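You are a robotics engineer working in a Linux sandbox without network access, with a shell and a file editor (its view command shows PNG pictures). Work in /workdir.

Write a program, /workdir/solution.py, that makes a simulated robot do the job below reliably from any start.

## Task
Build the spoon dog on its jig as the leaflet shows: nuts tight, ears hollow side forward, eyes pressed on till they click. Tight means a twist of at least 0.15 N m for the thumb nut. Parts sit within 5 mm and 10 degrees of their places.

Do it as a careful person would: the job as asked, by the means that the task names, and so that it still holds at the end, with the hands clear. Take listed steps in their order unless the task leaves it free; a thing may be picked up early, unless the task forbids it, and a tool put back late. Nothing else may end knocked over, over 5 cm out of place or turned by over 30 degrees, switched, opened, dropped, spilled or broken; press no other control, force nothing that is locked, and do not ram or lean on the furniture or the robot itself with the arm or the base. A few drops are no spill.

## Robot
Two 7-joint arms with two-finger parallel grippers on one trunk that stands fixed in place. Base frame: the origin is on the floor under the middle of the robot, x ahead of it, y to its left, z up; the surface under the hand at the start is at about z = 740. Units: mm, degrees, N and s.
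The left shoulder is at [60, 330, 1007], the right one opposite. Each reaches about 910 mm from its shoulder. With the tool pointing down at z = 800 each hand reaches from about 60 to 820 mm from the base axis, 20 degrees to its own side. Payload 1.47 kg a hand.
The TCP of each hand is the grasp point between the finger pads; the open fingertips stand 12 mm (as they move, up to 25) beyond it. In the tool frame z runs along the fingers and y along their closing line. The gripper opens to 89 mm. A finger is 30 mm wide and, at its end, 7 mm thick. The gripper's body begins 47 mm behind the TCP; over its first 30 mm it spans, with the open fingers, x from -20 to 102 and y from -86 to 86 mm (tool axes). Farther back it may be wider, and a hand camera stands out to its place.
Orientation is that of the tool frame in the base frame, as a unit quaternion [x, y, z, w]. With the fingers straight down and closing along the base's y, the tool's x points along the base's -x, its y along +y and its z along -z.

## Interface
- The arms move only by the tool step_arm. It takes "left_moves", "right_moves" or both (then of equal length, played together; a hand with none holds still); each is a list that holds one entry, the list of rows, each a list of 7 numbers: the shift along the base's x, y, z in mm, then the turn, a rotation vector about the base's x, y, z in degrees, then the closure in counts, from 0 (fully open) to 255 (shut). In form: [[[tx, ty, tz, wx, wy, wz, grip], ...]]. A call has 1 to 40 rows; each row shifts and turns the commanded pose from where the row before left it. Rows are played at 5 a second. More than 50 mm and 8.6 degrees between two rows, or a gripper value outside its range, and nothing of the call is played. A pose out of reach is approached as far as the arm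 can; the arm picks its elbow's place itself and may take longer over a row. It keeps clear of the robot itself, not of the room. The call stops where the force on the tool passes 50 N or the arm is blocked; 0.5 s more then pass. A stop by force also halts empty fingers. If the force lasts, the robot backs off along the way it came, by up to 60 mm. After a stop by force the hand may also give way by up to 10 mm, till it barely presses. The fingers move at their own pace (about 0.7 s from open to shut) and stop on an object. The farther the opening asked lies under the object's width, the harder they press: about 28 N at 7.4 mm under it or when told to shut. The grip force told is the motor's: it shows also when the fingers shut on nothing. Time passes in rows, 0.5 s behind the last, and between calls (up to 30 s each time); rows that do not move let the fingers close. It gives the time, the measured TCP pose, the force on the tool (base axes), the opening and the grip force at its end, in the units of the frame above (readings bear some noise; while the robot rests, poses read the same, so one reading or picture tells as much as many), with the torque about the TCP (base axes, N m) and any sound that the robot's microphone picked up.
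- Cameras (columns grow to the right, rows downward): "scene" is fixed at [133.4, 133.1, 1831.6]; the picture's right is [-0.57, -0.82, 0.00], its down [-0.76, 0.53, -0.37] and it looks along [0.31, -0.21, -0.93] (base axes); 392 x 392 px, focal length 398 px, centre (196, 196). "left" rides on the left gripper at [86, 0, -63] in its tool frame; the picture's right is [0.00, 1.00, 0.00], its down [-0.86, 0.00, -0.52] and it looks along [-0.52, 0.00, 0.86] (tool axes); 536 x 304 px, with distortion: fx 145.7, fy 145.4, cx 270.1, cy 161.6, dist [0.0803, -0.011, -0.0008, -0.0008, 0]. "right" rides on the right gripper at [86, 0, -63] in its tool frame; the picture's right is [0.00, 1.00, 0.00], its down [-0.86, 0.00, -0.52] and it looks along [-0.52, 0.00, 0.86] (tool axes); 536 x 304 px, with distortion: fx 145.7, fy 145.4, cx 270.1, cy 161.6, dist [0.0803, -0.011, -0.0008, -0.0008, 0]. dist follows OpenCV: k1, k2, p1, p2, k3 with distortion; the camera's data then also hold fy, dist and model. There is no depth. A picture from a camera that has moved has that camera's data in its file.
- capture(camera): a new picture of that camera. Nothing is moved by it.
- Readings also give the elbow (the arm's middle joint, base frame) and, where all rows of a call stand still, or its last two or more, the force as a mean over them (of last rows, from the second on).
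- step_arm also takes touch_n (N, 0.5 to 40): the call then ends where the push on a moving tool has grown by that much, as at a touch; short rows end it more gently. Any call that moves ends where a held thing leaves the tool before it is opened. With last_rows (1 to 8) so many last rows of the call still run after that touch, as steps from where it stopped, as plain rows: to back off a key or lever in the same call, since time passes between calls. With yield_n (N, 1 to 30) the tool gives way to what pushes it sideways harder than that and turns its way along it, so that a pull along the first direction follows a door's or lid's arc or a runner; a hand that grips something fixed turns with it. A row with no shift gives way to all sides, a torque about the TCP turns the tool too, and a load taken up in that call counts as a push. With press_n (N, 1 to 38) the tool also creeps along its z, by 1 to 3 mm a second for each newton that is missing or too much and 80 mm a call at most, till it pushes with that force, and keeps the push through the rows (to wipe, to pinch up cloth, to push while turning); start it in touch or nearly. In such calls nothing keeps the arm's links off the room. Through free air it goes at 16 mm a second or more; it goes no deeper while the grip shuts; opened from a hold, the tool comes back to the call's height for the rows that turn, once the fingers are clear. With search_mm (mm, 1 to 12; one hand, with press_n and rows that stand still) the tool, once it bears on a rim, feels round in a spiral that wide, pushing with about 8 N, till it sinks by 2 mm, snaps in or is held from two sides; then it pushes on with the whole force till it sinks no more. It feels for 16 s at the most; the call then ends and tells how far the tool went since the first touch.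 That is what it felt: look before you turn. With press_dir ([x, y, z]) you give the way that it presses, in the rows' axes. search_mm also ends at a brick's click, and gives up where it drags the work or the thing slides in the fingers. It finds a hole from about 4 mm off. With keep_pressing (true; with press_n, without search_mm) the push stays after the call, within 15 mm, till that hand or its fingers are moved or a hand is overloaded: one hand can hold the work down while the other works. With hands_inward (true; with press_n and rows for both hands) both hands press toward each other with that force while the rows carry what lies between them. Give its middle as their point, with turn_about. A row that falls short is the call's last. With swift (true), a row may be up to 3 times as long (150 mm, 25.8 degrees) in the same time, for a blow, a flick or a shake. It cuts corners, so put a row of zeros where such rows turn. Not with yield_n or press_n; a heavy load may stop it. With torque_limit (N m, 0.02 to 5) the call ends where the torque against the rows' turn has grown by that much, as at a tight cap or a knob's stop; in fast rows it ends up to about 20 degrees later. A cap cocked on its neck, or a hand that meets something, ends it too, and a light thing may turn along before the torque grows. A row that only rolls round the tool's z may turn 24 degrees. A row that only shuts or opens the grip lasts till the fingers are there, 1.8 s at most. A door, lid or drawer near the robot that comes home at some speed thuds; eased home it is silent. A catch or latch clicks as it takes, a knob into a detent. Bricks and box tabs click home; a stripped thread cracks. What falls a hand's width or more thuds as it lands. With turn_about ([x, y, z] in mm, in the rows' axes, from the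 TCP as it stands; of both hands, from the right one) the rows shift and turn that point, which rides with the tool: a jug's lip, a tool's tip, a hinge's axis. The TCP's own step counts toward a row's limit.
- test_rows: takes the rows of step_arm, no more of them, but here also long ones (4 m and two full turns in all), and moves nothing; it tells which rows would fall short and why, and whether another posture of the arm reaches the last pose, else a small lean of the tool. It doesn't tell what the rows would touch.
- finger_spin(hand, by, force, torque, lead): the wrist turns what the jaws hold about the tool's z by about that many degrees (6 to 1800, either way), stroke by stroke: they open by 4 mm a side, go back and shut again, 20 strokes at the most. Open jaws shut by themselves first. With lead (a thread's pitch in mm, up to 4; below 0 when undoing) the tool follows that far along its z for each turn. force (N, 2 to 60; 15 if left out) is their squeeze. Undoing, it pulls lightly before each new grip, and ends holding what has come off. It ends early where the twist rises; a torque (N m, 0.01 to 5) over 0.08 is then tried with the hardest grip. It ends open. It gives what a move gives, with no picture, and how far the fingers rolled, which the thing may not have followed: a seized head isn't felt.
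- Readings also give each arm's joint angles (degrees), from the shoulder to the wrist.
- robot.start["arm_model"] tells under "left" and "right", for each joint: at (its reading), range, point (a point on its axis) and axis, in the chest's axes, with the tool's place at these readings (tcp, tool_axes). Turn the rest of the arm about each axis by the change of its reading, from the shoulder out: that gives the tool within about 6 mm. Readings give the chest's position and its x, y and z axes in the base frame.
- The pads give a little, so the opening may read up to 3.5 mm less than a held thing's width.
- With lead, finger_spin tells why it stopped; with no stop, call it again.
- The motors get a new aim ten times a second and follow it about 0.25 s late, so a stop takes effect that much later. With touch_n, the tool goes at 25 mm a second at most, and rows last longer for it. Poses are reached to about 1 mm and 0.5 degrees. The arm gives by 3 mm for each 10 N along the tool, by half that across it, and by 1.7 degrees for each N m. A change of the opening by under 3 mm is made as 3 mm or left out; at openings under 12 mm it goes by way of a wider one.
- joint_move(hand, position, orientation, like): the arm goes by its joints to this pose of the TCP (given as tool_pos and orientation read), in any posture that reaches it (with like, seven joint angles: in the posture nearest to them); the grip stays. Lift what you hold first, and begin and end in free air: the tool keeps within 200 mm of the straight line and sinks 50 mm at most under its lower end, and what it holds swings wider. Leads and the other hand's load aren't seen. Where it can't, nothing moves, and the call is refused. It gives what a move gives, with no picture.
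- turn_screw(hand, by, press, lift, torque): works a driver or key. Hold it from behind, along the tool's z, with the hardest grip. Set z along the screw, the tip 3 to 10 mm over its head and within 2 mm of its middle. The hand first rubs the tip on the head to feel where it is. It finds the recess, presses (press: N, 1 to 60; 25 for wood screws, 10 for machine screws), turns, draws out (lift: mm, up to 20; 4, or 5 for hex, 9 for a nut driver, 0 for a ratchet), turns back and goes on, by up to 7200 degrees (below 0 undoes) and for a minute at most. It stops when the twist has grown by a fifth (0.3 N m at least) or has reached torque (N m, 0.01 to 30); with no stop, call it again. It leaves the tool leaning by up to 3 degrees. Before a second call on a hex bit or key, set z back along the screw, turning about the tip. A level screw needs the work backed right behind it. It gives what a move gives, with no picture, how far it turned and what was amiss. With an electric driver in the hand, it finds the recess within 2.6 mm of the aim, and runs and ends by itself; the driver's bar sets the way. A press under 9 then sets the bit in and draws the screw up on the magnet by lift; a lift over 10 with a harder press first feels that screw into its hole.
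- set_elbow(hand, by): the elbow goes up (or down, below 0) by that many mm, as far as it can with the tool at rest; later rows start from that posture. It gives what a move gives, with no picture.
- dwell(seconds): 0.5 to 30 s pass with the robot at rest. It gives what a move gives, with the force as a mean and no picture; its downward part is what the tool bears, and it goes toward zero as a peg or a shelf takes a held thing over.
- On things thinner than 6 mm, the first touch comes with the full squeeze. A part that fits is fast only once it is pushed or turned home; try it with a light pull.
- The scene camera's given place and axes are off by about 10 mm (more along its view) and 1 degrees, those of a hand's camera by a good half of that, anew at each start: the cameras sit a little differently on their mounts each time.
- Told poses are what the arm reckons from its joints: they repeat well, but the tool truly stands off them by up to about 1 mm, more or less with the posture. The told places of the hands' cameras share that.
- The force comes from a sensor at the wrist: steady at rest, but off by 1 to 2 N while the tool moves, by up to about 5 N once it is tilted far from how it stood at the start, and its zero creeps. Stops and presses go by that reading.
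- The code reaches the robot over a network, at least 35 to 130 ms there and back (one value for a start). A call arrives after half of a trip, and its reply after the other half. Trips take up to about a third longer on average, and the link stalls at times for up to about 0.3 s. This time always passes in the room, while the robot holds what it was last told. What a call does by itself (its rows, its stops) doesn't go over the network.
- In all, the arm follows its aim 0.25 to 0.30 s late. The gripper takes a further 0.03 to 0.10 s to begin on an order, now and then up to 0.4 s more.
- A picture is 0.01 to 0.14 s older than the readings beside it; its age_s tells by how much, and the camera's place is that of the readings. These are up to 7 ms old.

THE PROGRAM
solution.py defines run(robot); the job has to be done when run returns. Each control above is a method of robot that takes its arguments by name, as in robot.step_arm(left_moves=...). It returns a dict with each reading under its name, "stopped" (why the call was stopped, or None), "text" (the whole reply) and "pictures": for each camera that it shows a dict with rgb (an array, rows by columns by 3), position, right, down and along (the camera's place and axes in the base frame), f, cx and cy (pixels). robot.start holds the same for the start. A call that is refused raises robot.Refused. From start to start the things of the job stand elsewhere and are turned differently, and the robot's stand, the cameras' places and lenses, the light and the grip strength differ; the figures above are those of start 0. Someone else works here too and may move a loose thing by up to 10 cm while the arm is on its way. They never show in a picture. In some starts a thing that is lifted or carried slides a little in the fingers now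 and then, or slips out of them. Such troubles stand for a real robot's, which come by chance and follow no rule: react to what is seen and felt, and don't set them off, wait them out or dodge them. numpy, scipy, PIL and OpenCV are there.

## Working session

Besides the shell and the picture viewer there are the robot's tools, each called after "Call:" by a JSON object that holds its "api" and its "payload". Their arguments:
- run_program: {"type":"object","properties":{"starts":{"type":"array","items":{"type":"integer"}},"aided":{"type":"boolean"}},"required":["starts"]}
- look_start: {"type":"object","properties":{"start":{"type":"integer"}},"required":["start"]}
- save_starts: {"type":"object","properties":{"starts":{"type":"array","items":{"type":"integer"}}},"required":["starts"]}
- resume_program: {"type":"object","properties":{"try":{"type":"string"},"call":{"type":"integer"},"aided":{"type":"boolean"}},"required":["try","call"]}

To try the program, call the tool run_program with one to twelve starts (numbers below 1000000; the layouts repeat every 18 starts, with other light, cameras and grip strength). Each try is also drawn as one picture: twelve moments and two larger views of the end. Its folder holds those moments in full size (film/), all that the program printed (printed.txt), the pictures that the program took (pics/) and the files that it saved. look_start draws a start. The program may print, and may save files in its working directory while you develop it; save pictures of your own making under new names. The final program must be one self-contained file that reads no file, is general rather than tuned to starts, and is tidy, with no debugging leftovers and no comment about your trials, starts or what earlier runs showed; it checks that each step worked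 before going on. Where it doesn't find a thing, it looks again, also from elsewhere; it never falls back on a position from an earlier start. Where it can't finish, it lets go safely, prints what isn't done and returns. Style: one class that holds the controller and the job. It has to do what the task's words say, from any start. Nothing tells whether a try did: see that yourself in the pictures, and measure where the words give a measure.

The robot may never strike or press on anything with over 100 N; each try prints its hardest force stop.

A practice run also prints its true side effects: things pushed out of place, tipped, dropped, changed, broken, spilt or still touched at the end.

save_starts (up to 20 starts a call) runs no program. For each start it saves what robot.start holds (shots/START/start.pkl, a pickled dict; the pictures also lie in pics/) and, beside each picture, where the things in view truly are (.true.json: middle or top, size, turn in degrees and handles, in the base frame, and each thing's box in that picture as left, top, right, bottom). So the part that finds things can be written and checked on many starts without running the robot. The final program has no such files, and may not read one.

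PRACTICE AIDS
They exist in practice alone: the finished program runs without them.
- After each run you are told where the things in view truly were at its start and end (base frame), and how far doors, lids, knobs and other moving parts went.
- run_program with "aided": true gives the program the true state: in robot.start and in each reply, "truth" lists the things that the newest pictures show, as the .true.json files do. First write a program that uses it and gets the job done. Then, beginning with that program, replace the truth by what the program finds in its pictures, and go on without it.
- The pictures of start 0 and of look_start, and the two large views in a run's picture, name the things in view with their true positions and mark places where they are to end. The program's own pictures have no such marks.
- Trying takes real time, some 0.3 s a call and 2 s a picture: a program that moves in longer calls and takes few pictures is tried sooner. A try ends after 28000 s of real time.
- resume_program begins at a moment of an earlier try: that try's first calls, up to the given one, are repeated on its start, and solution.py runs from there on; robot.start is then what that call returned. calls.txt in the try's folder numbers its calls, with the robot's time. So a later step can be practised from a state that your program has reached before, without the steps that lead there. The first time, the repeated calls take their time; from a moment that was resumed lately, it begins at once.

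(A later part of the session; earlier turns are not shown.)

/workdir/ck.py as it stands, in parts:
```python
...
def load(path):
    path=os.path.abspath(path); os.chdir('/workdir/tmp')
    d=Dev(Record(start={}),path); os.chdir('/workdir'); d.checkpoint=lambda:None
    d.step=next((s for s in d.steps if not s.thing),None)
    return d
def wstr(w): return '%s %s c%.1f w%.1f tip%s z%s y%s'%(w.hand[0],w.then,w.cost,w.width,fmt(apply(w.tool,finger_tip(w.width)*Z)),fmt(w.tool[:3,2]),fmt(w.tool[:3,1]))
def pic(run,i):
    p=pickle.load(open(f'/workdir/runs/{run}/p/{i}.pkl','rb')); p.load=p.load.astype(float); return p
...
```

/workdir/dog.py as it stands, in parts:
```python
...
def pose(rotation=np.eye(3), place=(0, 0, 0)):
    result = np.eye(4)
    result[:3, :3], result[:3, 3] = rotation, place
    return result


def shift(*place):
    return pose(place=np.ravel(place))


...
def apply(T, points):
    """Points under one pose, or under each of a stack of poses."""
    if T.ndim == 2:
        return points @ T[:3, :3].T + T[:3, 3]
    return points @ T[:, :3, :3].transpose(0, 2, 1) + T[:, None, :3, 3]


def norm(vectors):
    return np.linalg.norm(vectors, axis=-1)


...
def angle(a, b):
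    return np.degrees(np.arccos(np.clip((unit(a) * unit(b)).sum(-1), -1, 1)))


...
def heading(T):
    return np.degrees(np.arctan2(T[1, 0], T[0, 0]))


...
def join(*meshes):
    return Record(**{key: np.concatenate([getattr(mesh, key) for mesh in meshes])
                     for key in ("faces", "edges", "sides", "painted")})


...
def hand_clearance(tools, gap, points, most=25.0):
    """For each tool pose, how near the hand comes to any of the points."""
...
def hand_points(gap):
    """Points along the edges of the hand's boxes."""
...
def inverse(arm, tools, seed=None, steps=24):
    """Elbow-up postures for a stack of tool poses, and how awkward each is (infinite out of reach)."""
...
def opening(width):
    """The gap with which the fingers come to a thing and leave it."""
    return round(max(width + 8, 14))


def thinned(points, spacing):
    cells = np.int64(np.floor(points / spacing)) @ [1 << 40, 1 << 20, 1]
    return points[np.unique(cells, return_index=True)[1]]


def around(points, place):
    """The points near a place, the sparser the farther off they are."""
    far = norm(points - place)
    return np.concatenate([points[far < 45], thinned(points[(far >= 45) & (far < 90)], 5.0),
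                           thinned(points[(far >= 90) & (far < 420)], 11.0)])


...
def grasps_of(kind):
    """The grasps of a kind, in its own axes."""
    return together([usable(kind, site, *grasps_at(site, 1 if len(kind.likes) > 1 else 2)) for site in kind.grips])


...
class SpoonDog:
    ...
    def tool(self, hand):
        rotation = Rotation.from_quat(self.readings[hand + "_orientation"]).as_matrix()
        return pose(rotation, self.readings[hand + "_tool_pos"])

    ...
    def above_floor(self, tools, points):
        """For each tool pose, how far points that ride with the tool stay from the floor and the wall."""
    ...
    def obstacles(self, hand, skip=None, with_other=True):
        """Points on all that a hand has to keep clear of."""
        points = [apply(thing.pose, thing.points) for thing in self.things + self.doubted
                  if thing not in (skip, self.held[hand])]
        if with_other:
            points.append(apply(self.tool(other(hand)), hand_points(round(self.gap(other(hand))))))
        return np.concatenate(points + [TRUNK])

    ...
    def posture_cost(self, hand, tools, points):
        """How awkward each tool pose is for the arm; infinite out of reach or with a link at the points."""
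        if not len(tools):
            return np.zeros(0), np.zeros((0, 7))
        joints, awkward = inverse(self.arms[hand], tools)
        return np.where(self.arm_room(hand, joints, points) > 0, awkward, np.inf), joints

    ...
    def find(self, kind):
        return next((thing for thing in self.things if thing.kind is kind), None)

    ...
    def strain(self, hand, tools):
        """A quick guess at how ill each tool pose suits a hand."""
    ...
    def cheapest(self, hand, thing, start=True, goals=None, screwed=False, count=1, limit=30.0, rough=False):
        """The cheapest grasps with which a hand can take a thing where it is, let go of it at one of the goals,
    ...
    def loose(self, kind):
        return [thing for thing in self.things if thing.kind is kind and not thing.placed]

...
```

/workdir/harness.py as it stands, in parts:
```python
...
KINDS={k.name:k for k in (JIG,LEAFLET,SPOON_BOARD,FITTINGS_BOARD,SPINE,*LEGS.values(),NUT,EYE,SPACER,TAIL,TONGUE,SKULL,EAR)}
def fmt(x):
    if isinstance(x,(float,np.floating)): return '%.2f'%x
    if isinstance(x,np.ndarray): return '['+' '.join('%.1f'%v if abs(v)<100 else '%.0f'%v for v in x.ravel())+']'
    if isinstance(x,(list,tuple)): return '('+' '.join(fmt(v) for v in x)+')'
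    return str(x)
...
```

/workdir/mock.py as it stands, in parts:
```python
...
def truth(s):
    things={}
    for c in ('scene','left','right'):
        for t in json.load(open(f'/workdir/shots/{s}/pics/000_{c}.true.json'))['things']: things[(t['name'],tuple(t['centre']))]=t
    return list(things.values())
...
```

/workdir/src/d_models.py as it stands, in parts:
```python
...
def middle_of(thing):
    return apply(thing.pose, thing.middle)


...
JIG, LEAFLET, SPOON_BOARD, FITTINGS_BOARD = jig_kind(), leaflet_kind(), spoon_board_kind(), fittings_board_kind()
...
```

```bash
cd /workdir && cat ck.py | head -70; cat tmp/v2.py; cat dev.py | head -90
```

```text
from harness import *
import os
def load(path):
    path=os.path.abspath(path); os.chdir('/workdir/tmp')
    d=Dev(Record(start={}),path); os.chdir('/workdir'); d.checkpoint=lambda:None
    d.step=next((s for s in d.steps if not s.thing),None)
    return d
def wstr(w): return '%s %s c%.1f w%.1f tip%s z%s y%s'%(w.hand[0],w.then,w.cost,w.width,fmt(apply(w.tool,finger_tip(w.width)*Z)),fmt(w.tool[:3,2]),fmt(w.tool[:3,1]))
def pic(run,i):
    p=pickle.load(open(f'/workdir/runs/{run}/p/{i}.pkl','rb')); p.load=p.load.astype(float); return p
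def world(p): return [make_thing(KINDS[n],T) for n,T in p.world]
# v2.py RUN x,y,z half zoom pics... : crops around a point (or 'held')
from ck import *
import cv2,sys
run=sys.argv[1]; half=int(sys.argv[3]); z=float(sys.argv[4]); ims=[]
for i in map(int,sys.argv[5:]):
    p=pic(run,i)
    im=np.ascontiguousarray(p.rgb[...,::-1]).copy()
    if sys.argv[2]=='held':
        name=list(p.held.values())[0][0]; T=max([T for n,T in p.world if n==name],key=lambda T:-min(norm((inv(p.told)@T)[:3,3]-h[1][:3,3]) for h in p.held.values())+T[2,3]*0.01)
        at=apply(T,KINDS[name].middle)
    else: at=np.array(sys.argv[2].split(','),float)
    s=project(p,at[None])[0].clip(0,[535,303]); w=half*4//3
    im=cv2.copyMakeBorder(im,half,half,w,w,0)[int(s[1]):int(s[1])+2*half,int(s[0]):int(s[0])+2*w]
    im=cv2.resize(im,None,fx=z,fy=z,interpolation=cv2.INTER_CUBIC)
    im=np.uint8(255*(im/255.)**0.7)
    cv2.putText(im,str(i),(5,20),0,0.7,(0,255,255),2)
    ims.append(im)
while len(ims)%3: ims.append(ims[0]*0)
cv2.imwrite('tmp/v.png',np.vstack([np.hstack(ims[k:k+3]) for k in range(0,len(ims),3)]))
import sys,pickle,json,time
sys.path.insert(0,'/workdir')
from dog import *
np.set_printoptions(precision=2,suppress=True,linewidth=170)
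def B(mesh,T=np.eye(4),name=''):
    v=mesh.faces.reshape(-1,3) if len(mesh.faces) else mesh.edges[:,0]; mid=(v.min(0)+v.max(0))/2
    return Record(mesh=mesh,pose=T.copy(),middle=mid,radius=norm(v-mid).max()*.6,name=name)
def load(run,hand=None,mounts=None):
    mounts=mounts or {h:MOUNT.copy() for h in HANDS}
    out=[]
    for p in pickle.load(open(f'/workdir/runs/{run}/pics.pkl','rb')):
        if p['cam']=='scene' or hand and p['cam']!=hand: continue
        q=make_picture(p,p['cam'],p[p['cam']+'_gap'],mounts); q.tag=p['tag']; q.raw=p; out.append(q)
    return out
def gam(im,g=.65): return np.clip(255*(im/255.)**g,0,255).astype(np.uint8)
def save(name,im): cv2.imwrite(name,np.ascontiguousarray(im[:,:,::-1]))
def grid(ims,n):
    ims=list(ims)
    while len(ims)%n: ims.append(ims[0]*0)
    return np.vstack([np.hstack(ims[i:i+n]) for i in range(0,len(ims),n)])
def show(pic,bodies,at=None,half=None,px=340,label='',others=(),dots=True,spacing=None):
    "overlay; if at/half given: an undistorted, upright crop round that point"
    C=camera(pic)
    if at is None:
        s=px/536; im=cv2.resize(gam(pic.rgb),None,fx=s,fy=s,interpolation=cv2.INTER_CUBIC); f=lambda P:(pixels(pic,P)+.5)*s-.5
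    else:
        c=apply(inv(C),np.asarray(at,float)); d=unit(c); r=-unit(X-d*d[0]); dn=np.cross(d,r); k=norm(c)
        g=(np.mgrid[0:px,0:px]-(px-1)/2)*2*half/px
        uv=pixels(pic,c+g[1][...,None]*r+g[0][...,None]*dn); im=gam(sample(pic.rgb,uv,cv2.INTER_CUBIC)); im[~in_frame(pic,uv)]=0
        f=lambda P:np.stack([P@r,P@dn],1)*k/(P@d)[:,None]*px/2/half+(px-1)/2
    if dots:
      F=screens(pic,[*bodies,*others])
      for b in bodies:
        m=outline(pic,b.mesh,b.pose,spacing or 2.0); m=some(m,~hidden(m.points+.2*m.outward,F))
        for (u,v),rim in zip(f(m.points),m.rim):
            if 0<=u<im.shape[1]-1 and 0<=v<im.shape[0]-1: im[int(round(v)),int(round(u))]=(255,0,0) if rim else (0,255,0)
    im=np.ascontiguousarray(im); cv2.putText(im,str(label),(3,14),0,.45,(255,255,0)); return im
def pfit(pics,make,x,sig,rounds=4,widths=(1.5,1,.8,.6,.6),reach=4,others=lambda p:(),use=None,x0=None,slack=0):
    """generic: make(x)-> list of bodies (also may set picture fields). x,sig: dicts"""
    keys=[k for k in x if sig.get(k,0)>0]; x=dict(x); x0=dict(x0 or x); doubt=np.array([sig[k] for k in keys])
    for r in range(rounds):
        bodies=make(x); G=[]
        for i,p in enumerate(pics):
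            bs=[(j,b) for j,b in enumerate(bodies) if use is None or use(i,j)]
            F=screens(p,[b for _,b in bs]+list(others(p)))
            for j,b in bs:
                m=observe(p,b,F,reach,1.5)
                if m is not None: G.append((p,j,m))
        def spots(bodies):
            out=[]
            for p,j,m in G:
                e=bodies[j].mesh.edges[m.edge]; P=e[:,0]*m.share+e[:,1]*(1-m.share)
                out.append(project(p,apply(bodies[j].pose,P)))
            return np.vstack(out)
        s0=spots(bodies)
        al=unit(np.vstack([pixels(p,m.points+.01*m.along)-pixels(p,m.points) for p,j,m in G])); ac=al[:,::-1]*[1,-1]
        J=[]
        for k in keys:
            h=sig[k]*1e-3; J.append((((spots(make({**x,k:x[k]+h}))-s0)*ac).sum(1)/h))
        J=np.array(J).T; J[np.abs(J*doubt).max(1)>1e3]=0; found=pooled([m for _,_,m in G])
        D=doubt; dr=np.array([x[k]-x0[k] for k in keys])
        if slack:
            S=np.zeros((len(J),len(pics),6)); at=0; ix={id(p):i for i,p in enumerate(pics)}
            for p,j,m in G: S[at:at+len(m.points),ix[id(p)]]=-leverage(m,inv(p.mounts[p.hand])); at+=len(m.points)
            J=np.hstack([J,S.reshape(len(J),-1)]); D=np.concatenate([D,np.tile(TOOL_DOUBT*slack,len(pics))]); dr=np.concatenate([dr]+[untwist(p.slack) for p in pics])
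        step=settle(found,J,D,dr,np.zeros(len(D)),widths)
        if slack:
            for p,c in zip(pics,step[len(keys):].reshape(-1,6)): p.slack=p.slack@twist(c)
        for k,d in zip(keys,step): x[k]+=d
        a=agreement(found,J@step); best=a.argmax(1); res=found.offset[np.arange(len(a)),best]-J@step; ok=a.max(1)>.4
    make(x); print('score %.3f rms %.3f n %d'%(a.max(1).mean(),res[ok].std(),len(a)))
    return x
def T6(x,k): return twist(np.array([x[k+str(i)] for i in range(6)])*[1,1,1,np.pi/180,np.pi/180,np.pi/180])
def add6(x,sig,k,s,v=[0]*6):
    for i in range(6): x[k+str(i)]=float(v[i]); sig[k+str(i)]=s[i]
def get6(x,k): return np.array([x[k+str(i)] for i in range(6)])
def deg6(T): return untwist(T)*[1,1,1,57.3,57.3,57.3]
def pr(x,skip=()): print({k:round(float(v),2) for k,v in x.items() if not any(k.startswith(s) for s in skip)})
def pics(run,tag=None):
    P=pickle.load(open(f'/workdir/runs/{run}/pics.pkl','rb'))
    return [p for p in P if tag is None or p.tag.startswith(tag)]
def TR(s,name,k=0):
    from mock import truth
    return [t for t in truth(s) if t['name']==name][k]
def ortho(pic,T,half,px=340,label=''):
    "picture laid on the x-y plane of pose T, with 10 mm ticks"
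    g=(np.mgrid[0:px,0:px]-(px-1)/2)*2*half/px
    uv=project(pic,apply(T,np.stack([g[1],-g[0],0*g[0]],-1))); im=gam(sample(pic.rgb,uv,cv2.INTER_CUBIC)); im[~in_frame(pic,uv)]=0
    for a in range(-int(half//10)*10,int(half)+1,10):
        for b in range(-int(half//10)*10,int(half)+1,10):
```

```bash
cd /workdir && export OPENBLAS_NUM_THREADS=1 OMP_NUM_THREADS=1 && cat > tmp/r1.py <<'E'
from ck import *
import sys
run=sys.argv[1]
for i in map(int,sys.argv[2:]):
    p=pic(run,i)
    print(i,p.tag if hasattr(p,'tag') else '',p.hand)
    for n,T in p.world:
        k=KINDS[n]; print('  W',n,fmt(apply(T,k.middle)),'up',fmt(T[:3,2]),round(heading(T)))
E
./py tmp/r1.py 035_start58 203; ./cl 035_start51 180 184 left; grep -n "^\[1[0-3][0-9] " runs/035_start51/log.txt | head -3; tail -30 runs/035_start51/printed.txt
```

```text
203 neck nut right
  W jig [620 189 805] up [0.0 0.0 1.0] -90
  W leaflet [830 173 868] up [0.0 0.0 1.0] 1
  W spoon board [559 492 767] up [-0.0 -0.0 1.0] -87
  W fittings board [473 -99.5 750] up [-0.0 -0.0 1.0] -90
  W tongue [619 310 885] up [-0.0 0.0 1.0] -90
  W skull [620 294 894] up [0.0 0.0 1.0] -90
  W tail [620 68.1 887] up [0.0 0.0 1.0] -90
  W ear [503 -54.7 780] up [0.0 -0.1 1.0] -91
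  W ear [504 -3.6 780] up [0.0 -0.1 1.0] -90
  W nut [620 102 877] up [0.0 -0.0 1.0] -90
  W nut [620 202 877] up [-0.0 -0.0 1.0] -90
  W right hind leg [641 120 803] up [0.0 0.0 1.0] -90
  W right front leg [642 233 803] up [0.0 0.0 1.0] -90
  W left hind leg [599 120 807] up [-0.0 -0.0 1.0] -90
  W left front leg [598 233 807] up [0.0 0.0 1.0] -90
  W spine [620 204 868] up [0.0 0.0 1.0] -90
  W eye [496 75.9 747] up [0.0 0.0 1.0] -1
  W eye [700 -14.3 747] up [-0.0 -0.0 1.0] 0
  W spacer [620 202 865] up [0.0 -0.0 1.0] -90
  W spacer [620 102 865] up [0.0 -0.0 1.0] -90
  W nut [697 60.9 749] up [0.0 0.0 1.0] 1
180 step_arm {'touch_n': 5.0} " tool_pos: [357.9, 33.3, 859.9] ft_force: [0.0, -0.4, -0.1] finger_gap: 23.9
181 step_arm {} " tool_pos: [357.9, 33.3, 860.0] ft_force: [0.1, -0.2, 0.1] finger_gap: 15.5
182 step_arm {} " tool_pos: [357.6, 33.4, 878.4] ft_force: [-0.1, -0.3, -0.4] finger_gap: 15.5
183 step_arm {} " tool_pos: [362.5, 32.0, 950.8] ft_force: [-0.1, -0.2, -0.5] finger_gap: 0.0 heard: thud stopped in row 4 (left hand): the held thing left the tool; the commanded pose is now the measured one"

184 step_arm {} " tool_pos: [362.6, 31.7, 950.5] ft_force: [-0.3, -0.2, -0.5] finger_gap: 0.0
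22:[106 t222 c54 p38] align jig 0.64 1592 [-0.3 -1.3 -1.0 -0.0 -0.0 0.0]
23:[109 t228 c55 p39] watch [4.8 -8.2 3.2] 165.63 own [4.5 3.4 8.3]
24:[111 t237 c55 p40] watch [-8.3 -3.0 4.7] 164.64 own [4.5 3.4 8.3]
At the right front leg: the right front leg isn't where it was.
At the right front leg: the right front leg slipped out of the fingers.
At the right front leg: no right front leg is to be seen.
At the right front leg: no right front leg is to be seen.
At the right front leg: no right front leg is to be seen.
Stopped: the right front leg can't be mounted: no right front leg is to be seen.
Not done: right front leg, right hind leg, left front leg, left hind leg, shoulder spacer, hip spacer, shoulder nut, hip nut, tail, tongue, skull, neck nut, left eye, right eye, left ear, right ear.
```

```bash
cd /workdir && export OPENBLAS_NUM_THREADS=1 OMP_NUM_THREADS=1 && ./py tmp/v2.py 035_start58 697,61,749 70 2.2 200 201 202 203 204 205
```

```text
(no output)
```

View /workdir/tmp/v.png

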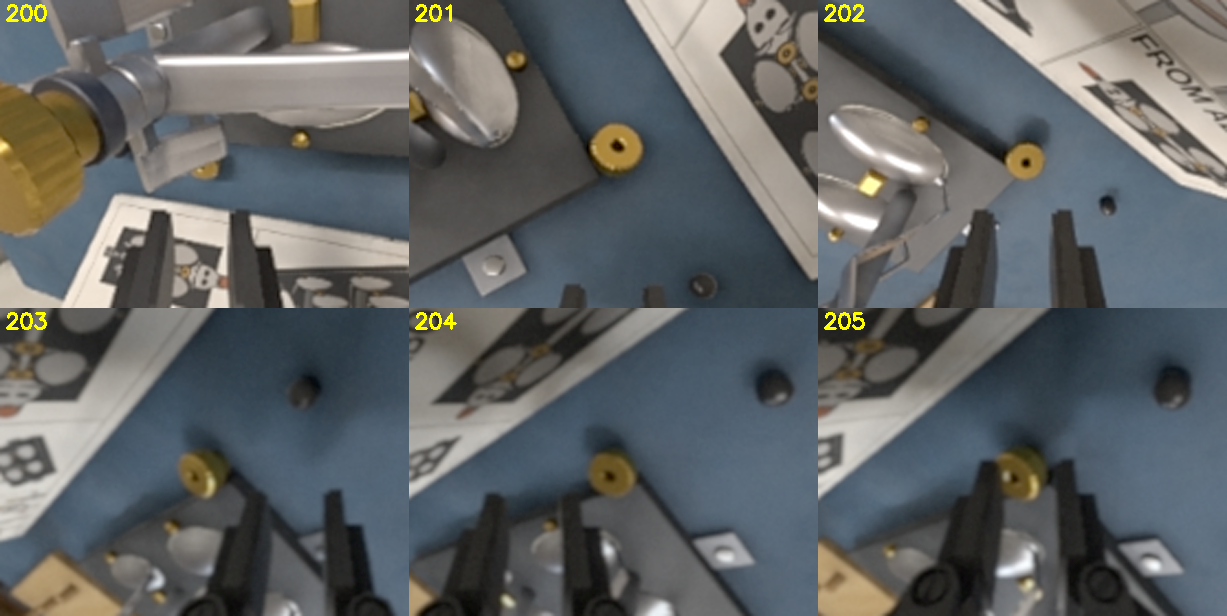

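```bash
cd /workdir && export OPENBLAS_NUM_THREADS=1 OMP_NUM_THREADS=1 && ls runs/035_start58/*.pkl | tr '\n' ' ' | sed 's#runs/035_start58/##g'; echo; grep -n "NUT\b" src/d_models.py; grep -n "def make_kind" -A22 src/d_models.py; sed -n '/^NUT = /,/^EYE = /p' src/d_models.py | head -30
```

```text
c1000.pkl c1031.pkl c1042.pkl c1054.pkl c1064.pkl c109.pkl c1093.pkl c1104.pkl c1140.pkl c1150.pkl c1177.pkl c1188.pkl c1204.pkl c1215.pkl c1236.pkl c1264.pkl c1294.pkl c1324.pkl c1351.pkl c136.pkl c1363.pkl c1385.pkl c1411.pkl c147.pkl c158.pkl c170.pkl c194.pkl c204.pkl c230.pkl c240.pkl c263.pkl c275.pkl c300.pkl c314.pkl c334.pkl c345.pkl c367.pkl c379.pkl c396.pkl c407.pkl c431.pkl c442.pkl c470.pkl c480.pkl c501.pkl c528.pkl c539.pkl c565.pkl c576.pkl c598.pkl c608.pkl c634.pkl c665.pkl c695.pkl c725.pkl c74.pkl c757.pkl c786.pkl c816.pkl c844.pkl c872.pkl c88.pkl c901.pkl c915.pkl c942.pkl c970.pkl 
204:SPINE, SPACER, NUT, TAIL, TONGUE = spine_kind(), spacer_kind(), nut_kind(), tail_kind(), tongue_kind()
207:STEADY = (NUT, EYE, SPACER, *LEGS.values())  # the parts that stand upright on a broad base
36:def make_kind(name, mesh, spacing=2.5, slab=None, grips=(), likes=(np.eye(4),), colour=STEEL, leaning=()):
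37-    """What all things of one shape share. A slab is the extent of a level top that things may stand on;
38-    `likes` are the poses in which the shape looks the same."""
39-    points, likes = scatter(mesh, spacing), np.array(likes)
40-    middle = (points.min(0) + points.max(0)) / 2
41-    radius = np.sqrt(((points - middle) ** 2).sum(1).mean())
42-    return Record(name=name, mesh=mesh, points=points[points[:, 2] > 1] if slab else points, middle=middle,
43-                  radius=radius, slab=slab, grips=grips, likes=likes, colour=colour,
44-                  rests=resting_poses(points, likes, leaning) if grips else [])
45-
46-
47-def make_thing(kind, T):
48-    return Record(**vars(kind), kind=kind, pose=T.copy(), placed=False, racked=False, score=0.5, misses=0)
49-
50-
51-def middle_of(thing):
52-    return apply(thing.pose, thing.middle)
53-
54-
55-def grip(start, end, closing, width, cost=0.0):
56-    """A line midway between two faces that the pads can close on."""
57-    return Record(line=np.linspace(start, end, 9), closing=unit(closing), width=width, cost=cost)
58-
```

```bash
cd /workdir && cat src/c_hand.py | sed -n 1,177p
```

```text
# ---------------------------------------------------------------- the hand

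OPEN = 88.9
BOTH_FINGERS = (np.eye(4), turn(Z, 180))


def finger_tip(gap):
    """How far the fingertips stand beyond the TCP."""
    return np.sqrt(56.3 ** 2 - ((gap - 17) / 2) ** 2) - 31.6


def counts(gap):
    return float(np.clip(255 * (1 - gap / OPEN), 0, 255))


def finger_mesh(gap):
    tip, inner = finger_tip(gap) - 0.3, gap / 2
    pad = block([(29.4, 7.2, tip - 40), (29.4, 7.2, tip - 1.5), (26.4, 7.2, tip)], 0, inner + 3.6)
    finger = join(pad, box((-7.6, 7.6), (inner + 1, inner + 13.6), (tip - 42, tip - 10)))
    return join(*(moved(side, finger) for side in BOTH_FINGERS))


@functools.lru_cache(maxsize=None)
def finger_screen(gap, pads=True):
    """The triangles with which a hand hides things from its camera."""
    tip, inner = finger_tip(gap), gap / 2
    finger = box((-16, 16), (inner - 2, inner + 24), (tip - 56, tip - 34))
    if pads:
        finger = join(finger, box((-15.7, 15.7), (inner - 0.5, inner + 8), (tip - 42, tip + 0.7)),
                      box((-8.6, 8.6), (inner + 1, inner + 14.6), (tip - 42, tip - 9)))
    return join(*(moved(side, finger) for side in BOTH_FINGERS)).faces


def hand_boxes(gap):
    """The low and high corners of boxes that hold the half of the hand at y > 0, with room to spare
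    round all but the finger."""
    tip, inner = finger_tip(gap), gap / 2
    boxes = np.array([[-15, inner, tip - 42, 15, inner + 7.3, tip],
                      [-8, inner, tip - 42, 8, inner + 13.7, tip - 10],
                      [-18, -1, tip - 58, 18, inner + 25, tip - 39],
                      [-22, -1, -105, 22, min(inner + 54, 92), tip - 50],
                      [-40, -1, -155, 40, 56, -43],
                      [30, -1, -122, 110, 21, -53],
                      [-57, -1, -127, 0, 30, -70],
                      [-52, -1, -265, 52, 52, -150]], np.float32)
    return boxes[:, :3], boxes[:, 3:]


def hand_distance(points, gap):
    """How far points in the tool's axes are from the hand; below zero inside it."""
    low, high = hand_boxes(gap)
    points = np.array(points, np.float32)
    points[:, 1] = np.abs(points[:, 1])
    nearest = np.full(len(points), np.inf, np.float32)
    for a, b in zip(low, high):
        out = np.maximum(a - points, points - b)
        over = np.maximum(out, 0)
        depth = np.maximum(np.maximum(out[:, 0], out[:, 1]), out[:, 2])
        nearest = np.minimum(nearest, np.sqrt(np.einsum("ij,ij->i", over, over)) + np.minimum(depth, 0))
    return nearest


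def hand_clearance(tools, gap, points, most=25.0):
    """For each tool pose, how near the hand comes to any of the points."""
    clear = np.full(len(tools), most)
    if not len(points) or not len(tools):
        return clear
    low, high = hand_boxes(gap)
    low, high = low.min(0) - most, high.max(0) + most
    low[1] = -high[1]
    points = points.astype(np.float32)
    for group in np.array_split(np.arange(len(tools)), len(tools) * len(points) // 400000 + 1):
        local = apply(inv(tools[group]).astype(np.float32), points)
        inside = np.ones(local.shape[:2], bool)
        for axis in range(3):
            inside &= (local[..., axis] > low[axis]) & (local[..., axis] < high[axis])
        np.minimum.at(clear, group[np.nonzero(inside)[0]], hand_distance(local[inside], gap))
    return clear


@functools.lru_cache(maxsize=None)
def hand_points(gap):
    """Points along the edges of the hand's boxes."""
    points = []
    for number, (low, high) in enumerate(zip(*hand_boxes(gap))):
        steps = np.ceil((high - low) / (6 if number < 2 else 16)).astype(int)
        nodes = np.array(list(itertools.product(*(range(count + 1) for count in steps))))
        points.append(low + (high - low) * nodes[(nodes % steps == 0).sum(1) > 1] / steps)
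    points = np.concatenate(points)
    return np.concatenate([points, points * [1, -1, 1]])


# ---------------------------------------------------------------- the arm

REST_POSTURE = np.array([-25.0, -30, 0, 125, 0, 85, 0])
TRUNK = np.array([[70.0, y, z] for y in range(-150, 151, 30) for z in range(700, 1100, 30)])
LINK_BALLS = [(1, 3, 0.0, 85), (1, 3, 0.35, 80), (1, 3, 0.7, 85), (3, 5, 0.0, 100), (3, 5, 0.25, 85),
              (3, 5, 0.5, 85), (3, 5, 0.75, 90), (3, 5, 1.0, 90), (5, 6, 0.7, 70), (5, 6, 1.0, 55)]


def make_arm(model, chest):
    axis = unit(model["axis"])
    cross = np.cross(axis[:, None], np.eye(3)).transpose(0, 2, 1)
    rotation = Rotation.from_matrix(np.transpose(model["tool_axes"])).as_matrix()
    return Record(axis=axis, cross=cross, cross2=cross @ cross, point=np.add(model["point"], chest),
                  at=np.array(model["at"], float), limits=np.array(model["range"], float).T,
                  tool=pose(rotation, np.add(model["tcp"], chest)))


def forward(arm, joints):
    """The tool's pose and each joint's place and axis, for a stack of postures."""
    change = np.radians(joints - arm.at)[..., None, None]
    turns = np.eye(3) + np.sin(change) * arm.cross + (1 - np.cos(change)) * arm.cross2
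    rotation, place = np.tile(np.eye(3), (len(joints), 1, 1)), 0.0
    points, axes = np.empty((2, len(joints), 7, 3))
    for number in range(7):
        points[:, number], axes[:, number] = rotation @ arm.point[number] + place, rotation @ arm.axis[number]
        rotation = rotation @ turns[:, number]
        place = points[:, number] - rotation @ arm.point[number]
    tools = np.tile(np.eye(4), (len(joints), 1, 1))
    tools[:, :3, :3], tools[:, :3, 3] = rotation @ arm.tool[:3, :3], rotation @ arm.tool[:3, 3] + place
    return tools, points, axes


def inverse(arm, tools, seed=None, steps=24):
    """Elbow-up postures for a stack of tool poses, and how awkward each is (infinite out of reach)."""
    low, high = arm.limits.copy()
    low[3] = 32
    if seed is None:
        wrist = tools[:, :3, 3] - 250 * tools[:, :3, 2] - arm.point[0]
        seed = np.tile([0.0, 10, 0, 105, 0, 60, 0], (len(tools), 1))
        seed[:, 0] = np.degrees(np.arctan2(wrist[:, 1], wrist[:, 0])) * arm.axis[0, 2]
    joints = np.array(np.broadcast_to(seed, (len(tools), 7)))
    for step in range(steps + 1):
        now, points, axes = forward(arm, joints)
        off = Rotation.from_matrix(tools[:, :3, :3] @ now[:, :3, :3].transpose(0, 2, 1)).as_rotvec()
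        miss = np.hstack([(tools[:, :3, 3] - now[:, :3, 3]) / 300, off])[..., None]
        if step == steps:
            break
        gain = np.concatenate([np.cross(axes, now[:, None, :3, 3] - points) / 300, axes], 2)
        ease = -0.2 * ((2 * joints - low - high) / (high - low)) ** 9 - np.radians(joints) * [0, 0, 0.1, 0, 0.03, 0, 0]
        ease = ease[..., None] * (3 < step < steps - 5)
        firmness = gain.transpose(0, 2, 1) @ gain + 1e-3 * np.eye(6)
        change = (ease + gain @ np.linalg.solve(firmness, miss - gain.transpose(0, 2, 1) @ ease))[..., 0]
        roll = change[:, 6]
        change[:, :6] /= np.maximum(1, np.abs(change[:, :6]).max(1, keepdims=True) / 0.5)
        if step == 0:
            change[:, :6] *= np.abs(roll[:, None]) < 0.5
        joints += np.degrees(change)
        joints[:, 6] = (joints[:, 6] + 180) % 360 - 180
        joints = np.clip(joints, low + 1, high - 1)
    room = np.minimum(joints - low, high - joints).min(1)
    awkward = 2 * (np.maximum(0, 30 - room) / 22) ** 2 + (joints[:, 2] / 60) ** 2 + (joints[:, 4] / 110) ** 2
    return joints, np.where((norm(miss[..., 0]) < 0.004) & (room > 8), awkward, np.inf)


def link_balls(arm, joints):
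    """The middles and radii of balls that hold the arm's links."""
    points = forward(arm, joints)[1]
    middles = [points[:, a] * (1 - share) + points[:, b] * share for a, b, share, _ in LINK_BALLS]
    return np.stack(middles, 1), np.array([radius for *_, radius in LINK_BALLS])


def rows_along(tools, grip, stride, swing=8.0):
    """Rows for step_arm that lead through the poses in steps of at most that many mm and degrees."""
    tools = np.array(tools)
    turns = Rotation.from_matrix(tools[:, :3, :3])
    length = np.maximum(norm(np.diff(tools[:, :3, 3], axis=0)) / stride,
                        np.degrees((turns[1:] * turns[:-1].inv()).magnitude()) / swing)
    marks = np.concatenate([[0], np.cumsum(length + 1e-6)])
    stops = np.linspace(0, marks[-1], int(marks[-1]) + 2)
    places = np.column_stack([np.interp(stops, marks, tools[:, axis, 3]) for axis in range(3)])
    turns = Slerp(marks, turns)(stops)
    steps = np.hstack([np.diff(places, axis=0), (turns[1:] * turns[:-1].inv()).as_rotvec(degrees=True)])
    return [[*step, grip] for step in steps.tolist()]
```

```bash
cd /workdir && export OPENBLAS_NUM_THREADS=1 OMP_NUM_THREADS=1 && sed -n 1,35p src/d_models.py | tail -22; grep -n "def nut_kind" -A14 src/d_models.py; grep -n "def eye_kind" -A12 src/d_models.py;  grep -n "def leaflet_kind" -A12 src/d_models.py; cat > tmp/r2.py <<'E'
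from ck import *
import sys,time
d=load(sys.argv[1]); step=d.step; print(step.name)
th=d.loose(step.kind)[0]; print(fmt(middle_of(th)), fmt(th.pose[:3,2]), 'jig',fmt(d.jig.pose[:3,3]), 'leaf', fmt(d.find(LEAFLET).pose[:3,3]))
for hand in HANDS:
    for lim in (30,100):
        t=time.time(); ws=d.cheapest(hand,th,count=3,limit=lim); print(hand,lim,[wstr(w) for w in ws],round(time.time()-t,1))
E
./py tmp/r2.py runs/035_start58/c695.pkl
```

```text
def resting_poses(points, likes, leaning):
    """The poses in which a shape may come to lie on the plane z = 0: upright, then the lowest first."""
    hull = ConvexHull(points)
    corners, ups = points[hull.simplices] - points.mean(0), -hull.equations[:, :3]
    heights, facets = -(ups * corners[:, 0]).sum(1), np.arange(len(ups))
    shares = -(np.linalg.pinv(corners.transpose(0, 2, 1)) @ ups[..., None])[..., 0]
    onto = np.where(shares.min(1) > -1e-6, facets, hull.neighbors[facets, shares.argmin(1)])
    for _ in range(10):
        onto = onto[onto]
    chance = np.abs(np.linalg.det(corners)) / norm(corners.mean(1)) ** 3
    chosen = [Z]
    for facet in sorted(set(onto), key=lambda facet: heights[facet]):
        like = likes[:, :3, :3] @ ups[facet]
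        if angle(like[:, None], np.array(chosen)).min() > 13 \
                and chance[angle(like[:, None], ups[onto]).min(0) < 13].sum() > 0.02 * chance.sum():
            chosen.append(ups[facet])
    turns = [pose(Rotation.align_vectors(Z, up)[0].as_matrix()) for up in chosen[:7]] + list(leaning)
    return [shift(0, 0, -apply(T, points)[:, 2].min()) @ T for T in turns]


149:def nut_kind():
150-    mesh = lathe([(7, 0), (13.9, 0), (13.9, 9), (23.2, 9), (23.2, 17), (21.1, 18), (7, 18)], closed=True)
151-    grips = [grip((0, 0, 9.5), (0, 0, 17), X, 23.0), grip((0, 0, 0.5), (0, 0, 8.5), X, 14.0, 0.5)]
152-    return make_kind("nut", mesh, 1.8, grips=grips, likes=SPINS, colour=BRASS)
153-
154-
155-def tail_kind():
156-    stations = [(0, 0, 0, 6.0), (0.2, 0, 16, 6.0), (1.7, 0, 25.3, 4.2), (9.3, 0, 36.1, 5.3), (14.9, 0, 44.2, 7.1),
157-                (20.6, 0, 54.5, 11.4), (23.7, 0, 63.2, 13.6), (24.7, 0, 73.5, 13.7), (23.7, 0, 83.6, 6.1)]
158-    grips = [grip((24.2, 0, 65), (24.2, 0, 81), X, 2.6), grip((23.7, 0, 63), (24.7, 0, 74), Y, 13.7, 1.0),
159-             grip((0, 0, 4), (0, 0, 18), X, 2.2, 2.0), grip((7, 0, 33), (17, 0, 48), (0.82, 0, -0.57), 2.4, 2.0),
160-             grip((0, 0, 2), (0, 0, 15), Y, 6.0, 2.5)]
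161-    return make_kind("tail", strip(stations, 2.0), 1.8, grips=grips)
162-
163-
189:def eye_kind():
190-    dome = [(11.6 * np.cos(rise), 7.2 + 5.9 * np.sin(rise)) for rise in np.radians([0, 20, 40, 60, 80])]
191-    return make_kind("eye", lathe([(11.5, 0), *dome]), 1.3, grips=[grip((0, 0, 1), (0, 0, 7.5), X, 11.6)], likes=SPINS,
192-                     colour=BLACK)
193-
194-
195-def ear_kind():
196-    mesh = join(moved(shift(-1.6, 0, 36.1) @ turn(Y, 90), bowl(41.8, 25.8, 7.2, wall=0.8)),
197-                box((-1.1, 1.1), (-3.1, 3.1), (0, 17.1)))
198-    grips = [grip((1.9, 0, 33), (1.9, 0, 43), X, 7.0), grip((-1.2, 0, 29), (-1.2, 0, 37), Y, 26.0, 2.0),
199-             grip((0, 0, 2), (0, 0, 13), X, 2.2, 3.0), grip((0, 0, 1), (0, 0, 12), Y, 6.2, 2.5)]
200-    return make_kind("ear", mesh, 1.6, grips=grips)
201-
79:def leaflet_kind():
80-    side = np.array([[-2, 0, 0], [158, 0, 256], [200, 0, 0]])
81-    return make_kind("leaflet", loft([side - 211 * Y, side + 211 * Y]), 9.0)
82-
83-
84-def spoon_board_kind():
85-    top = ((-137.0, 137.0), (-140.0, 140.0))
86-    rests = [box((63, 75), (-6, 6), (0, 16)), box((1.5, 10.5), (-12, 12), (0, 16)), box((0, 44), (-101, -89), (0, 20)),
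87-             tube(15, 8, (0, 12), -1, 95), tube(15, 8, (0, 12), 99, 95), lathe([(10, 0), (10, 45)], -96, 95)]
88-    return make_kind("spoon board", join(box(*top, (-10, 0)), *rests), 3.0, top)
89-
90-
91-def fittings_board_kind():
neck nut
[697 60.9 749] [0.0 0.0 1.0] jig [620 202 752] leaf [731 171 740]
left 30 [] 0.5
left 100 [] 0.2
right 30 [] 0.1
right 100 [] 0.1
```

```bash
cd /workdir && export OPENBLAS_NUM_THREADS=1 OMP_NUM_THREADS=1 && cat > tmp/r3.py <<'E'
from ck import *
import sys,time
d=load(sys.argv[1]); step=d.step
th=d.loose(step.kind)[0]
g=grasps_of(th.kind)
print(len(g.cost))
tools=(th.pose@th.likes)[None]@g.tool[:,None]
W=np.repeat(g.width,len(th.likes)); C=np.repeat(g.cost,len(th.likes)); tools=tools.reshape(-1,4,4)
for hand in HANDS:
    s=d.strain(hand,tools); ok=np.flatnonzero(np.isfinite(s)&(angle(tools[:,:3,2],-Z)<50))
    res={}
    for t in d.things:
        if t is th or norm(middle_of(t)-middle_of(th))>400: continue
        pts=around(apply(t.pose,t.points),middle_of(th))
        c=np.full(len(ok),25.)
        for w in np.unique(W):
            m=W[ok]==w; c[m]=hand_clearance(tools[ok][m],opening(w),pts)
        res[t.name+str(id(t))[-3:]]=c
    c=np.full(len(ok),25.)
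    for w in np.unique(W):
        m=W[ok]==w; c[m]=d.above_floor(tools[ok][m],hand_points(opening(w)))+1
    res['floor']=c
    A=np.array(list(res.values())); names=list(res)
    o=np.argsort(-A.min(0))[:10]
    for k in o:
        T=tools[ok[k]]; aw=d.posture_cost(hand,np.array([T,T@shift(0,0,-30)]),thinned(d.obstacles(hand,th,False),12.))[0]
        print(hand,round(A[:,k].min(),1),names[A[:,k].argmin()],'w',W[ok[k]],'x',fmt(T[:3,0]),'z',fmt(T[:3,2]),'aw',aw,inverse(d.arms[hand],T[None])[1])
E
./py tmp/r3.py runs/035_start58/c695.pkl
```

```text
657
left 4.1 tail160 w 23.0 x [-1.0 -0.3 0.0] z [-0.0 -0.0 -1.0] aw [inf 0.3] [0.3]
left 3.9 tail160 w 23.0 x [-1.0 -0.3 0.0] z [-0.0 -0.0 -1.0] aw [0.3 0.3] [0.3]
left 3.9 tail160 w 23.0 x [-1.0 -0.3 0.0] z [-0.0 -0.0 -1.0] aw [0.3 0.4] [0.3]
left 3.9 tail160 w 23.0 x [-1.0 -0.3 0.0] z [-0.0 -0.0 -1.0] aw [0.3 0.4] [0.3]
left 3.1 tail160 w 23.0 x [-1.0 -0.3 0.0] z [-0.0 -0.0 -1.0] aw [0.3 0.4] [0.3]
left 2.0 floor w 23.0 x [-0.8 -0.5 0.3] z [-0.2 -0.1 -1.0] aw [inf inf] [inf]
left 1.9 floor w 23.0 x [-0.8 -0.5 0.3] z [-0.2 -0.1 -1.0] aw [inf inf] [inf]
left 1.3 floor w 23.0 x [0.7 -0.7 -0.0] z [-0.0 -0.0 -1.0] aw [inf 0.1] [0.]
left 1.3 floor w 23.0 x [0.7 -0.7 -0.0] z [-0.0 -0.0 -1.0] aw [inf  0.] [0.]
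left 1.3 floor w 23.0 x [0.7 -0.7 -0.0] z [-0.0 -0.0 -1.0] aw [inf  0.] [0.]
right 1.2 floor w 23.0 x [0.0 -1.0 0.0] z [-0.0 -0.0 -1.0] aw [inf inf] [inf]
right 1.2 floor w 23.0 x [-0.0 1.0 -0.0] z [-0.0 -0.0 -1.0] aw [inf inf] [inf]
right 1.2 floor w 23.0 x [-0.2 -1.0 0.0] z [-0.0 -0.0 -1.0] aw [inf inf] [inf]
right 1.2 floor w 23.0 x [0.2 1.0 -0.0] z [-0.0 -0.0 -1.0] aw [inf inf] [inf]
right 1.2 floor w 23.0 x [-0.2 -1.0 0.0] z [-0.0 -0.0 -1.0] aw [inf inf] [inf]
right 1.2 floor w 23.0 x [0.2 1.0 -0.0] z [-0.0 -0.0 -1.0] aw [inf inf] [inf]
right 1.1 right hind leg736 w 23.0 x [-1.0 -0.3 0.0] z [-0.0 -0.0 -1.0] aw [inf inf] [inf]
right 1.1 right hind leg736 w 23.0 x [-1.0 -0.3 0.0] z [-0.0 -0.0 -1.0] aw [inf inf] [inf]
right 0.8 floor w 23.0 x [-0.3 0.9 0.3] z [-0.1 0.2 -1.0] aw [inf inf] [inf]
right 0.8 floor w 23.0 x [0.3 -0.9 -0.3] z [-0.1 0.2 -1.0] aw [inf inf] [inf]
```

```bash
cd /workdir && export OPENBLAS_NUM_THREADS=1 OMP_NUM_THREADS=1 && cat > tmp/r4.py <<'E'
from ck import *
import sys
run=sys.argv[1]; name=sys.argv[2]
last=None
for i in range(int(sys.argv[3]),int(sys.argv[4])):
    try: p=pic(run,i)
    except Exception: continue
    ts=[t for t in (p.truth or []) if name in t['name']]
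    s=' | '.join('%s %s %s'%(t['name'],fmt(np.array(t.get('middle',t.get('top')))),{k:v for k,v in t.items() if k in('turn','tilt','turn_deg','tilt_deg')}) for t in ts)
    if s and s!=last: print(i,p.hand,fmt(p.told[:3,3]),s); last=s
E
./py tmp/r4.py 035_start51 "right front" 0 62; ./cl 035_start51 122 133 right | cut -c1-200; sed -n '/^def fall_risk/,/^$/p' src/*.py
```

```text
123 step_arm {} " tool_pos: [353.0, -465.7, 1087.5] ft_force: [-0.1, 0.0, 0.3] finger_gap: 59.6
124 set_elbow {'hand': 'left', 'by': np.float64(31.27565685309287)} ' tool_pos: [353.0, -465.8, 1087.5] ft_force: [-0.2, 0.1, 0.1] finger_gap: 59.6
125 step_arm {} " tool_pos: [353.0, -465.7, 1087.5] ft_force: [-0.2, 0.1, 0.2] finger_gap: 59.6
126 step_arm {} " tool_pos: [352.3, -466.0, 1087.6] ft_force: [-0.1, 0.2, 0.1] finger_gap: 23.7
127 step_arm {} " tool_pos: [495.2, -239.8, 901.6] ft_force: [-0.2, 0.1, 0.2] finger_gap: 23.7
129 step_arm {} " tool_pos: [548.8, -168.1, 900.7] ft_force: [-0.1, 0.1, 0.3] finger_gap: 23.7
131 step_arm {} " tool_pos: [561.8, -233.6, 876.7] ft_force: [-0.1, 0.0, 0.2] finger_gap: 23.7
133 step_arm {} " tool_pos: [438.0, -234.4, 871.1] ft_force: [0.0, -0.1, 0.2] finger_gap: 23.7
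def fall_risk(points, jig):
    """How ill it would be to drop a thing at these points: it falls harder from higher up, and may roll off."""
    height = np.maximum(points[..., 2] - TABLE, 0)
    return height / 100 + 25 * np.exp(-from_rim(points, jig).clip(0) / (25 + height / 4))
Traceback (most recent call last):
  File "/workdir/tmp/r4.py", line 9, in <module>
    s=' | '.join('%s %s %s'%(t['name'],fmt(np.array(t.get('middle',t.get('top')))),{k:v for k,v in t.items() if k in('turn','tilt','turn_deg','tilt_deg')}) for t in ts)
  File "/workdir/tmp/r4.py", line 9, in <genexpr>
    s=' | '.join('%s %s %s'%(t['name'],fmt(np.array(t.get('middle',t.get('top')))),{k:v for k,v in t.items() if k in('turn','tilt','turn_deg','tilt_deg')}) for t in ts)
                                       ~~~^^^^^^^^^^^^^^^^^^^^^^^^^^^^^^^^^^^^^^^^
  File "/workdir/harness.py", line 8, in fmt
    if isinstance(x,np.ndarray): return '['+' '.join('%.1f'%v if abs(v)<100 else '%.0f'%v for v in x.ravel())+']'
                                            ~~~~~~~~^^^^^^^^^^^^^^^^^^^^^^^^^^^^^^^^^^^^^^^^^^^^^^^^^^^^^^^^^
  File "/workdir/harness.py", line 8, in <genexpr>
    if isinstance(x,np.ndarray): return '['+' '.join('%.1f'%v if abs(v)<100 else '%.0f'%v for v in x.ravel())+']'
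                                                                 ~~~^^^
TypeError: bad operand type for abs(): 'NoneType'
```

```bash
cd /workdir && W=210 X="agree\|elbow\|route\|board\|watch" ./lg 035_start61 640 30
```

```text
[644 p187] inspect neck nut 0.71 232 [1.5 -1.0 1.8] [-0.6 -0.8 -0.9]
[644 p187] ===== left eye
[644 p187] way eye left mount 3.95 width 11.60 tip [0.0 11.4 6.3] z [0.0 0.3 -1.0] leans (15 15)
[651 p190] locate eye 0.79 was 0.77 [-0.1 -0.1 -1.0 -0.1 0.1 -0.3]
[653 p190] at grasp eye [0.1 -0.1 0.2]
[654 p190] closed 12.00 for 11.60 (-0.40 -0.90 -0.30)
[654 p190] lift 0 6.98 6.98 12.00
[655 p190] --- mount
[656 p190] heard thud
[656 p190] stopped step_arm stopped in row 32 (left hand): the held thing left the tool; the commanded pose is now the measured one
[657 p190] TROUBLE the eye slipped out of the fingers
[665 p194] absent? eye 0.32 0.57 2 13
[665 p194] found ()
[665 p194] tight left -30.94 [0.0 52.1] 382.68
[693 p206] absent? eye 0.32 0.57 4 21
[693 p206] found ((eye 0.45 [531 74.0 758]))
[701 p209] closely eye 0.45 0.47 [532 75.1 758] up [0.0 -0.4 -0.9] moved 10.80
[701 p209]    truth [15.6 -0.9 0.1] tilt 153.32 0
[701 p209] TROUBLE there is no way to bring the eye to its place
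[709 p213] absent? ear 0.35 0.72 2 50
[709 p213] found ((eye 0.60 [516 76.0 758]))
[715 p216] closely eye 0.60 0.55 [515 76.4 758] up [-0.0 -0.0 1.0] moved 0.46
[715 p216]    truth [-0.7 0.4 0.2] tilt 0.05 0
[715 p216] TROUBLE there is no way to bring the eye to its place
[723 p220] found ((eye 0.55 [516 76.0 758]))
[729 p223] closely eye 0.55 0.62 [515 76.7 758] up [-0.0 -0.0 1.0] moved 0.45
[729 p223]    truth [-0.5 0.7 0.1] tilt 0.02 0
[729 p223] TROUBLE there is no way to bring the eye to its place
[729 p223] STOPPED Traceback (most recent call last):
[732 p223] END 390 MB
```

```bash
cd /workdir && export OPENBLAS_NUM_THREADS=1 OMP_NUM_THREADS=1 && ./py - <<'E'
from ck import *
p=pic('035_start51',44); print(p.truth[:2])
E
./py tmp/r1.py 035_start61 216 | grep "jig\|eye\|leaflet\|board\|front"; ./py tmp/r1.py 035_start59 230 | grep "jig\|ear\|leaflet\|board\|front"; ./py tmp/v2.py 035_start61 516,76,758 70 2.2 213 214 215; cp tmp/v.png tmp/va.png; W=210 X="agree\|elbow\|route\|board\|watch" ./lg 035_start59 690 200 | grep -n "closely\|truth \[" | tail -4
```

```text
[{'name': 'spoon spine', 'centre': [570.0, 55.0, 869.0], 'size': [259.0, 41.0, 77.0], 'yaw': -90.0, 'tilt': 0, 'foot_top_z': [830.0, 907.0]}, {'name': 'spoon tongue', 'centre': [517.0, 323.0, 768.0], 'size': [121.0, 22.0, 10.0], 'yaw': -89.0, 'tilt': 0, 'foot_top_z': [763.0, 773.0]}]
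216 left eye left
  W jig [519 191 805] up [0.0 -0.0 1.0] -90
  W leaflet [729 213 868] up [0.0 0.0 1.0] 1
  W spoon board [435 515 767] up [-0.0 0.0 1.0] -90
  W fittings board [369 -119 750] up [-0.0 -0.0 1.0] -90
  W left front leg [497 235 807] up [0.0 -0.0 1.0] -90
  W right front leg [540 235 803] up [0.0 -0.0 1.0] -90
  W eye [532 75.1 758] up [0.4 -0.0 -0.9] -90
230 left ear left
  W jig [569 40.7 805] up [-0.0 0.0 1.0] -90
  W leaflet [793 25.5 868] up [0.0 0.0 1.0] -1
  W spoon board [514 349 767] up [-0.0 0.0 1.0] -91
  W fittings board [421 -269 750] up [-0.0 -0.0 1.0] -90
  W ear [451 -224 779] up [-0.0 -0.1 1.0] -90
  W ear [557 130 952] up [0.0 -0.0 1.0] -90
  W left front leg [547 84.6 807] up [-0.0 0.0 1.0] -90
  W right front leg [590 84.7 803] up [-0.0 -0.0 1.0] -90
94:[915 p270] closely ear 0.54 0.69 [527 120 757] up [1.0 0.2 0.1] moved 11.79
95:[915 p270]    truth [-0.5 -0.3 -1.0] tilt 86.71 86
100:[964 p289] closely ear 0.66 0.68 [526 120 757] up [1.0 0.2 0.1] moved 11.97
101:[964 p289]    truth [-0.6 -0.4 -1.0] tilt 86.99 86
```

View /workdir/tmp/va.png

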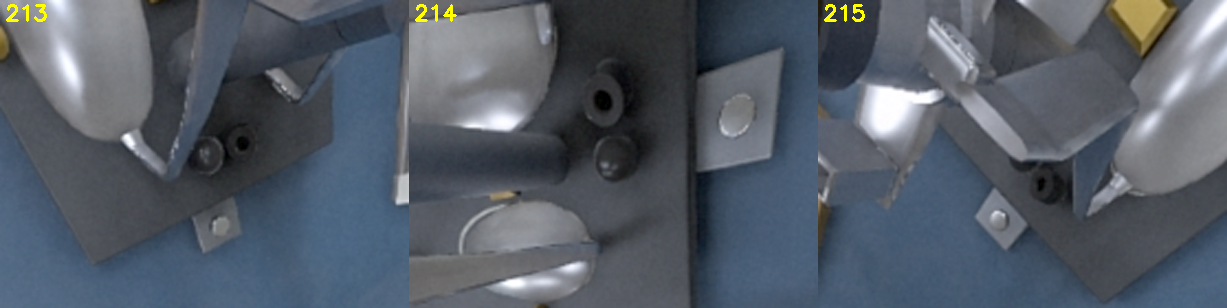

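```bash
cd /workdir && export OPENBLAS_NUM_THREADS=1 OMP_NUM_THREADS=1 && sed -i "s/fmt(np.array(t.get('middle',t.get('top')))),{k:v for k,v in t.items() if k in('turn','tilt','turn_deg','tilt_deg')}/t['centre'],(t['yaw'],t['tilt'])/" tmp/r4.py && ./py tmp/r4.py 035_start51 "front" 0 62 | cut -c1-220; ./py tmp/v2.py 035_start59 527,120,757 70 2.2 267 268 269; sed -n '/^def jig_kind/,/^def leaflet_kind/p' src/d_models.py; sed -n 1,13p src/d_models.py
```

```text
0 left [370 90.5 1070] right front leg [605.0, -245.0, 791.0] (-156.0, 0) | left front leg [641.0, -366.0, 795.0] (177.0, 0)
43 right [549 -168 901] right front leg [659.0, -259.0, 773.0] (-117.0, 75) | left front leg [641.0, -366.0, 795.0] (177.0, 0)
55 right [400 14.2 856] right front leg [399.0, 51.0, 823.0] (-120.0, 1) | left front leg [641.0, -366.0, 795.0] (177.0, 0)
58 left [308 -11.7 901] right front leg [400.0, 51.0, 791.0] (-119.0, 0) | left front leg [641.0, -366.0, 795.0] (177.0, 0)
61 left [376 34.9 849] right front leg [388.0, -94.0, 27.0] (82.0, 75) | left front leg [641.0, -366.0, 795.0] (177.0, 0)
def jig_kind():
    marks = [paint(circle(48) * [35.1, 19.6, 0] + [x, y, 0]) for x, y in FOOT_MARKS]
    posts = [tube(14.9, 9.0, (0, POST_TOP), x) for x in (SHOULDER, HIP)] + [lathe([(11.8, 0), (11.8, 118.0)], -97.0)]
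    guides = [lathe([(9, 0), (9, 3), (3, 7)], x, y) for x in (-31, 79) for y in (-58, 58)]
    guides += [block([(12, 18, 0), (12, 18, 3), (8, 13, 7)], x) for x in (-31, 79)]
    tabs = [box(ends, (-11, 11), (-12, -8)) for ends in ((-139, -121.3), (147.4, 165))]
    return make_kind("jig", join(box(*PLATE, (-12, 0)), *marks, *posts, *guides, *tabs), 3.0, PLATE)


def leaflet_kind():


# ---------------------------------------------------------------- the things

TABLE = 740.0
TABLE_TOP = ((-258.0, 335.0), (-488.0, 462.0))  # from the jig, in the base's axes
TALLEST_PART = 112.0
PLATE = ((-121.1, 147.2), (-64.5, 64.5))
FOOT_MARKS = [(x, y) for x in (-35.1, 75.0) for y in (-31.0, 31.0)]
SHOULDER, HIP, NECK = 0.0, 100.0, -54.0
POST_TOP = 87.4
STEEL, BRASS, BLACK = range(3)  # copper counts as brass
SPINS = [turn(Z, degrees) for degrees in range(0, 360, 15)]
```

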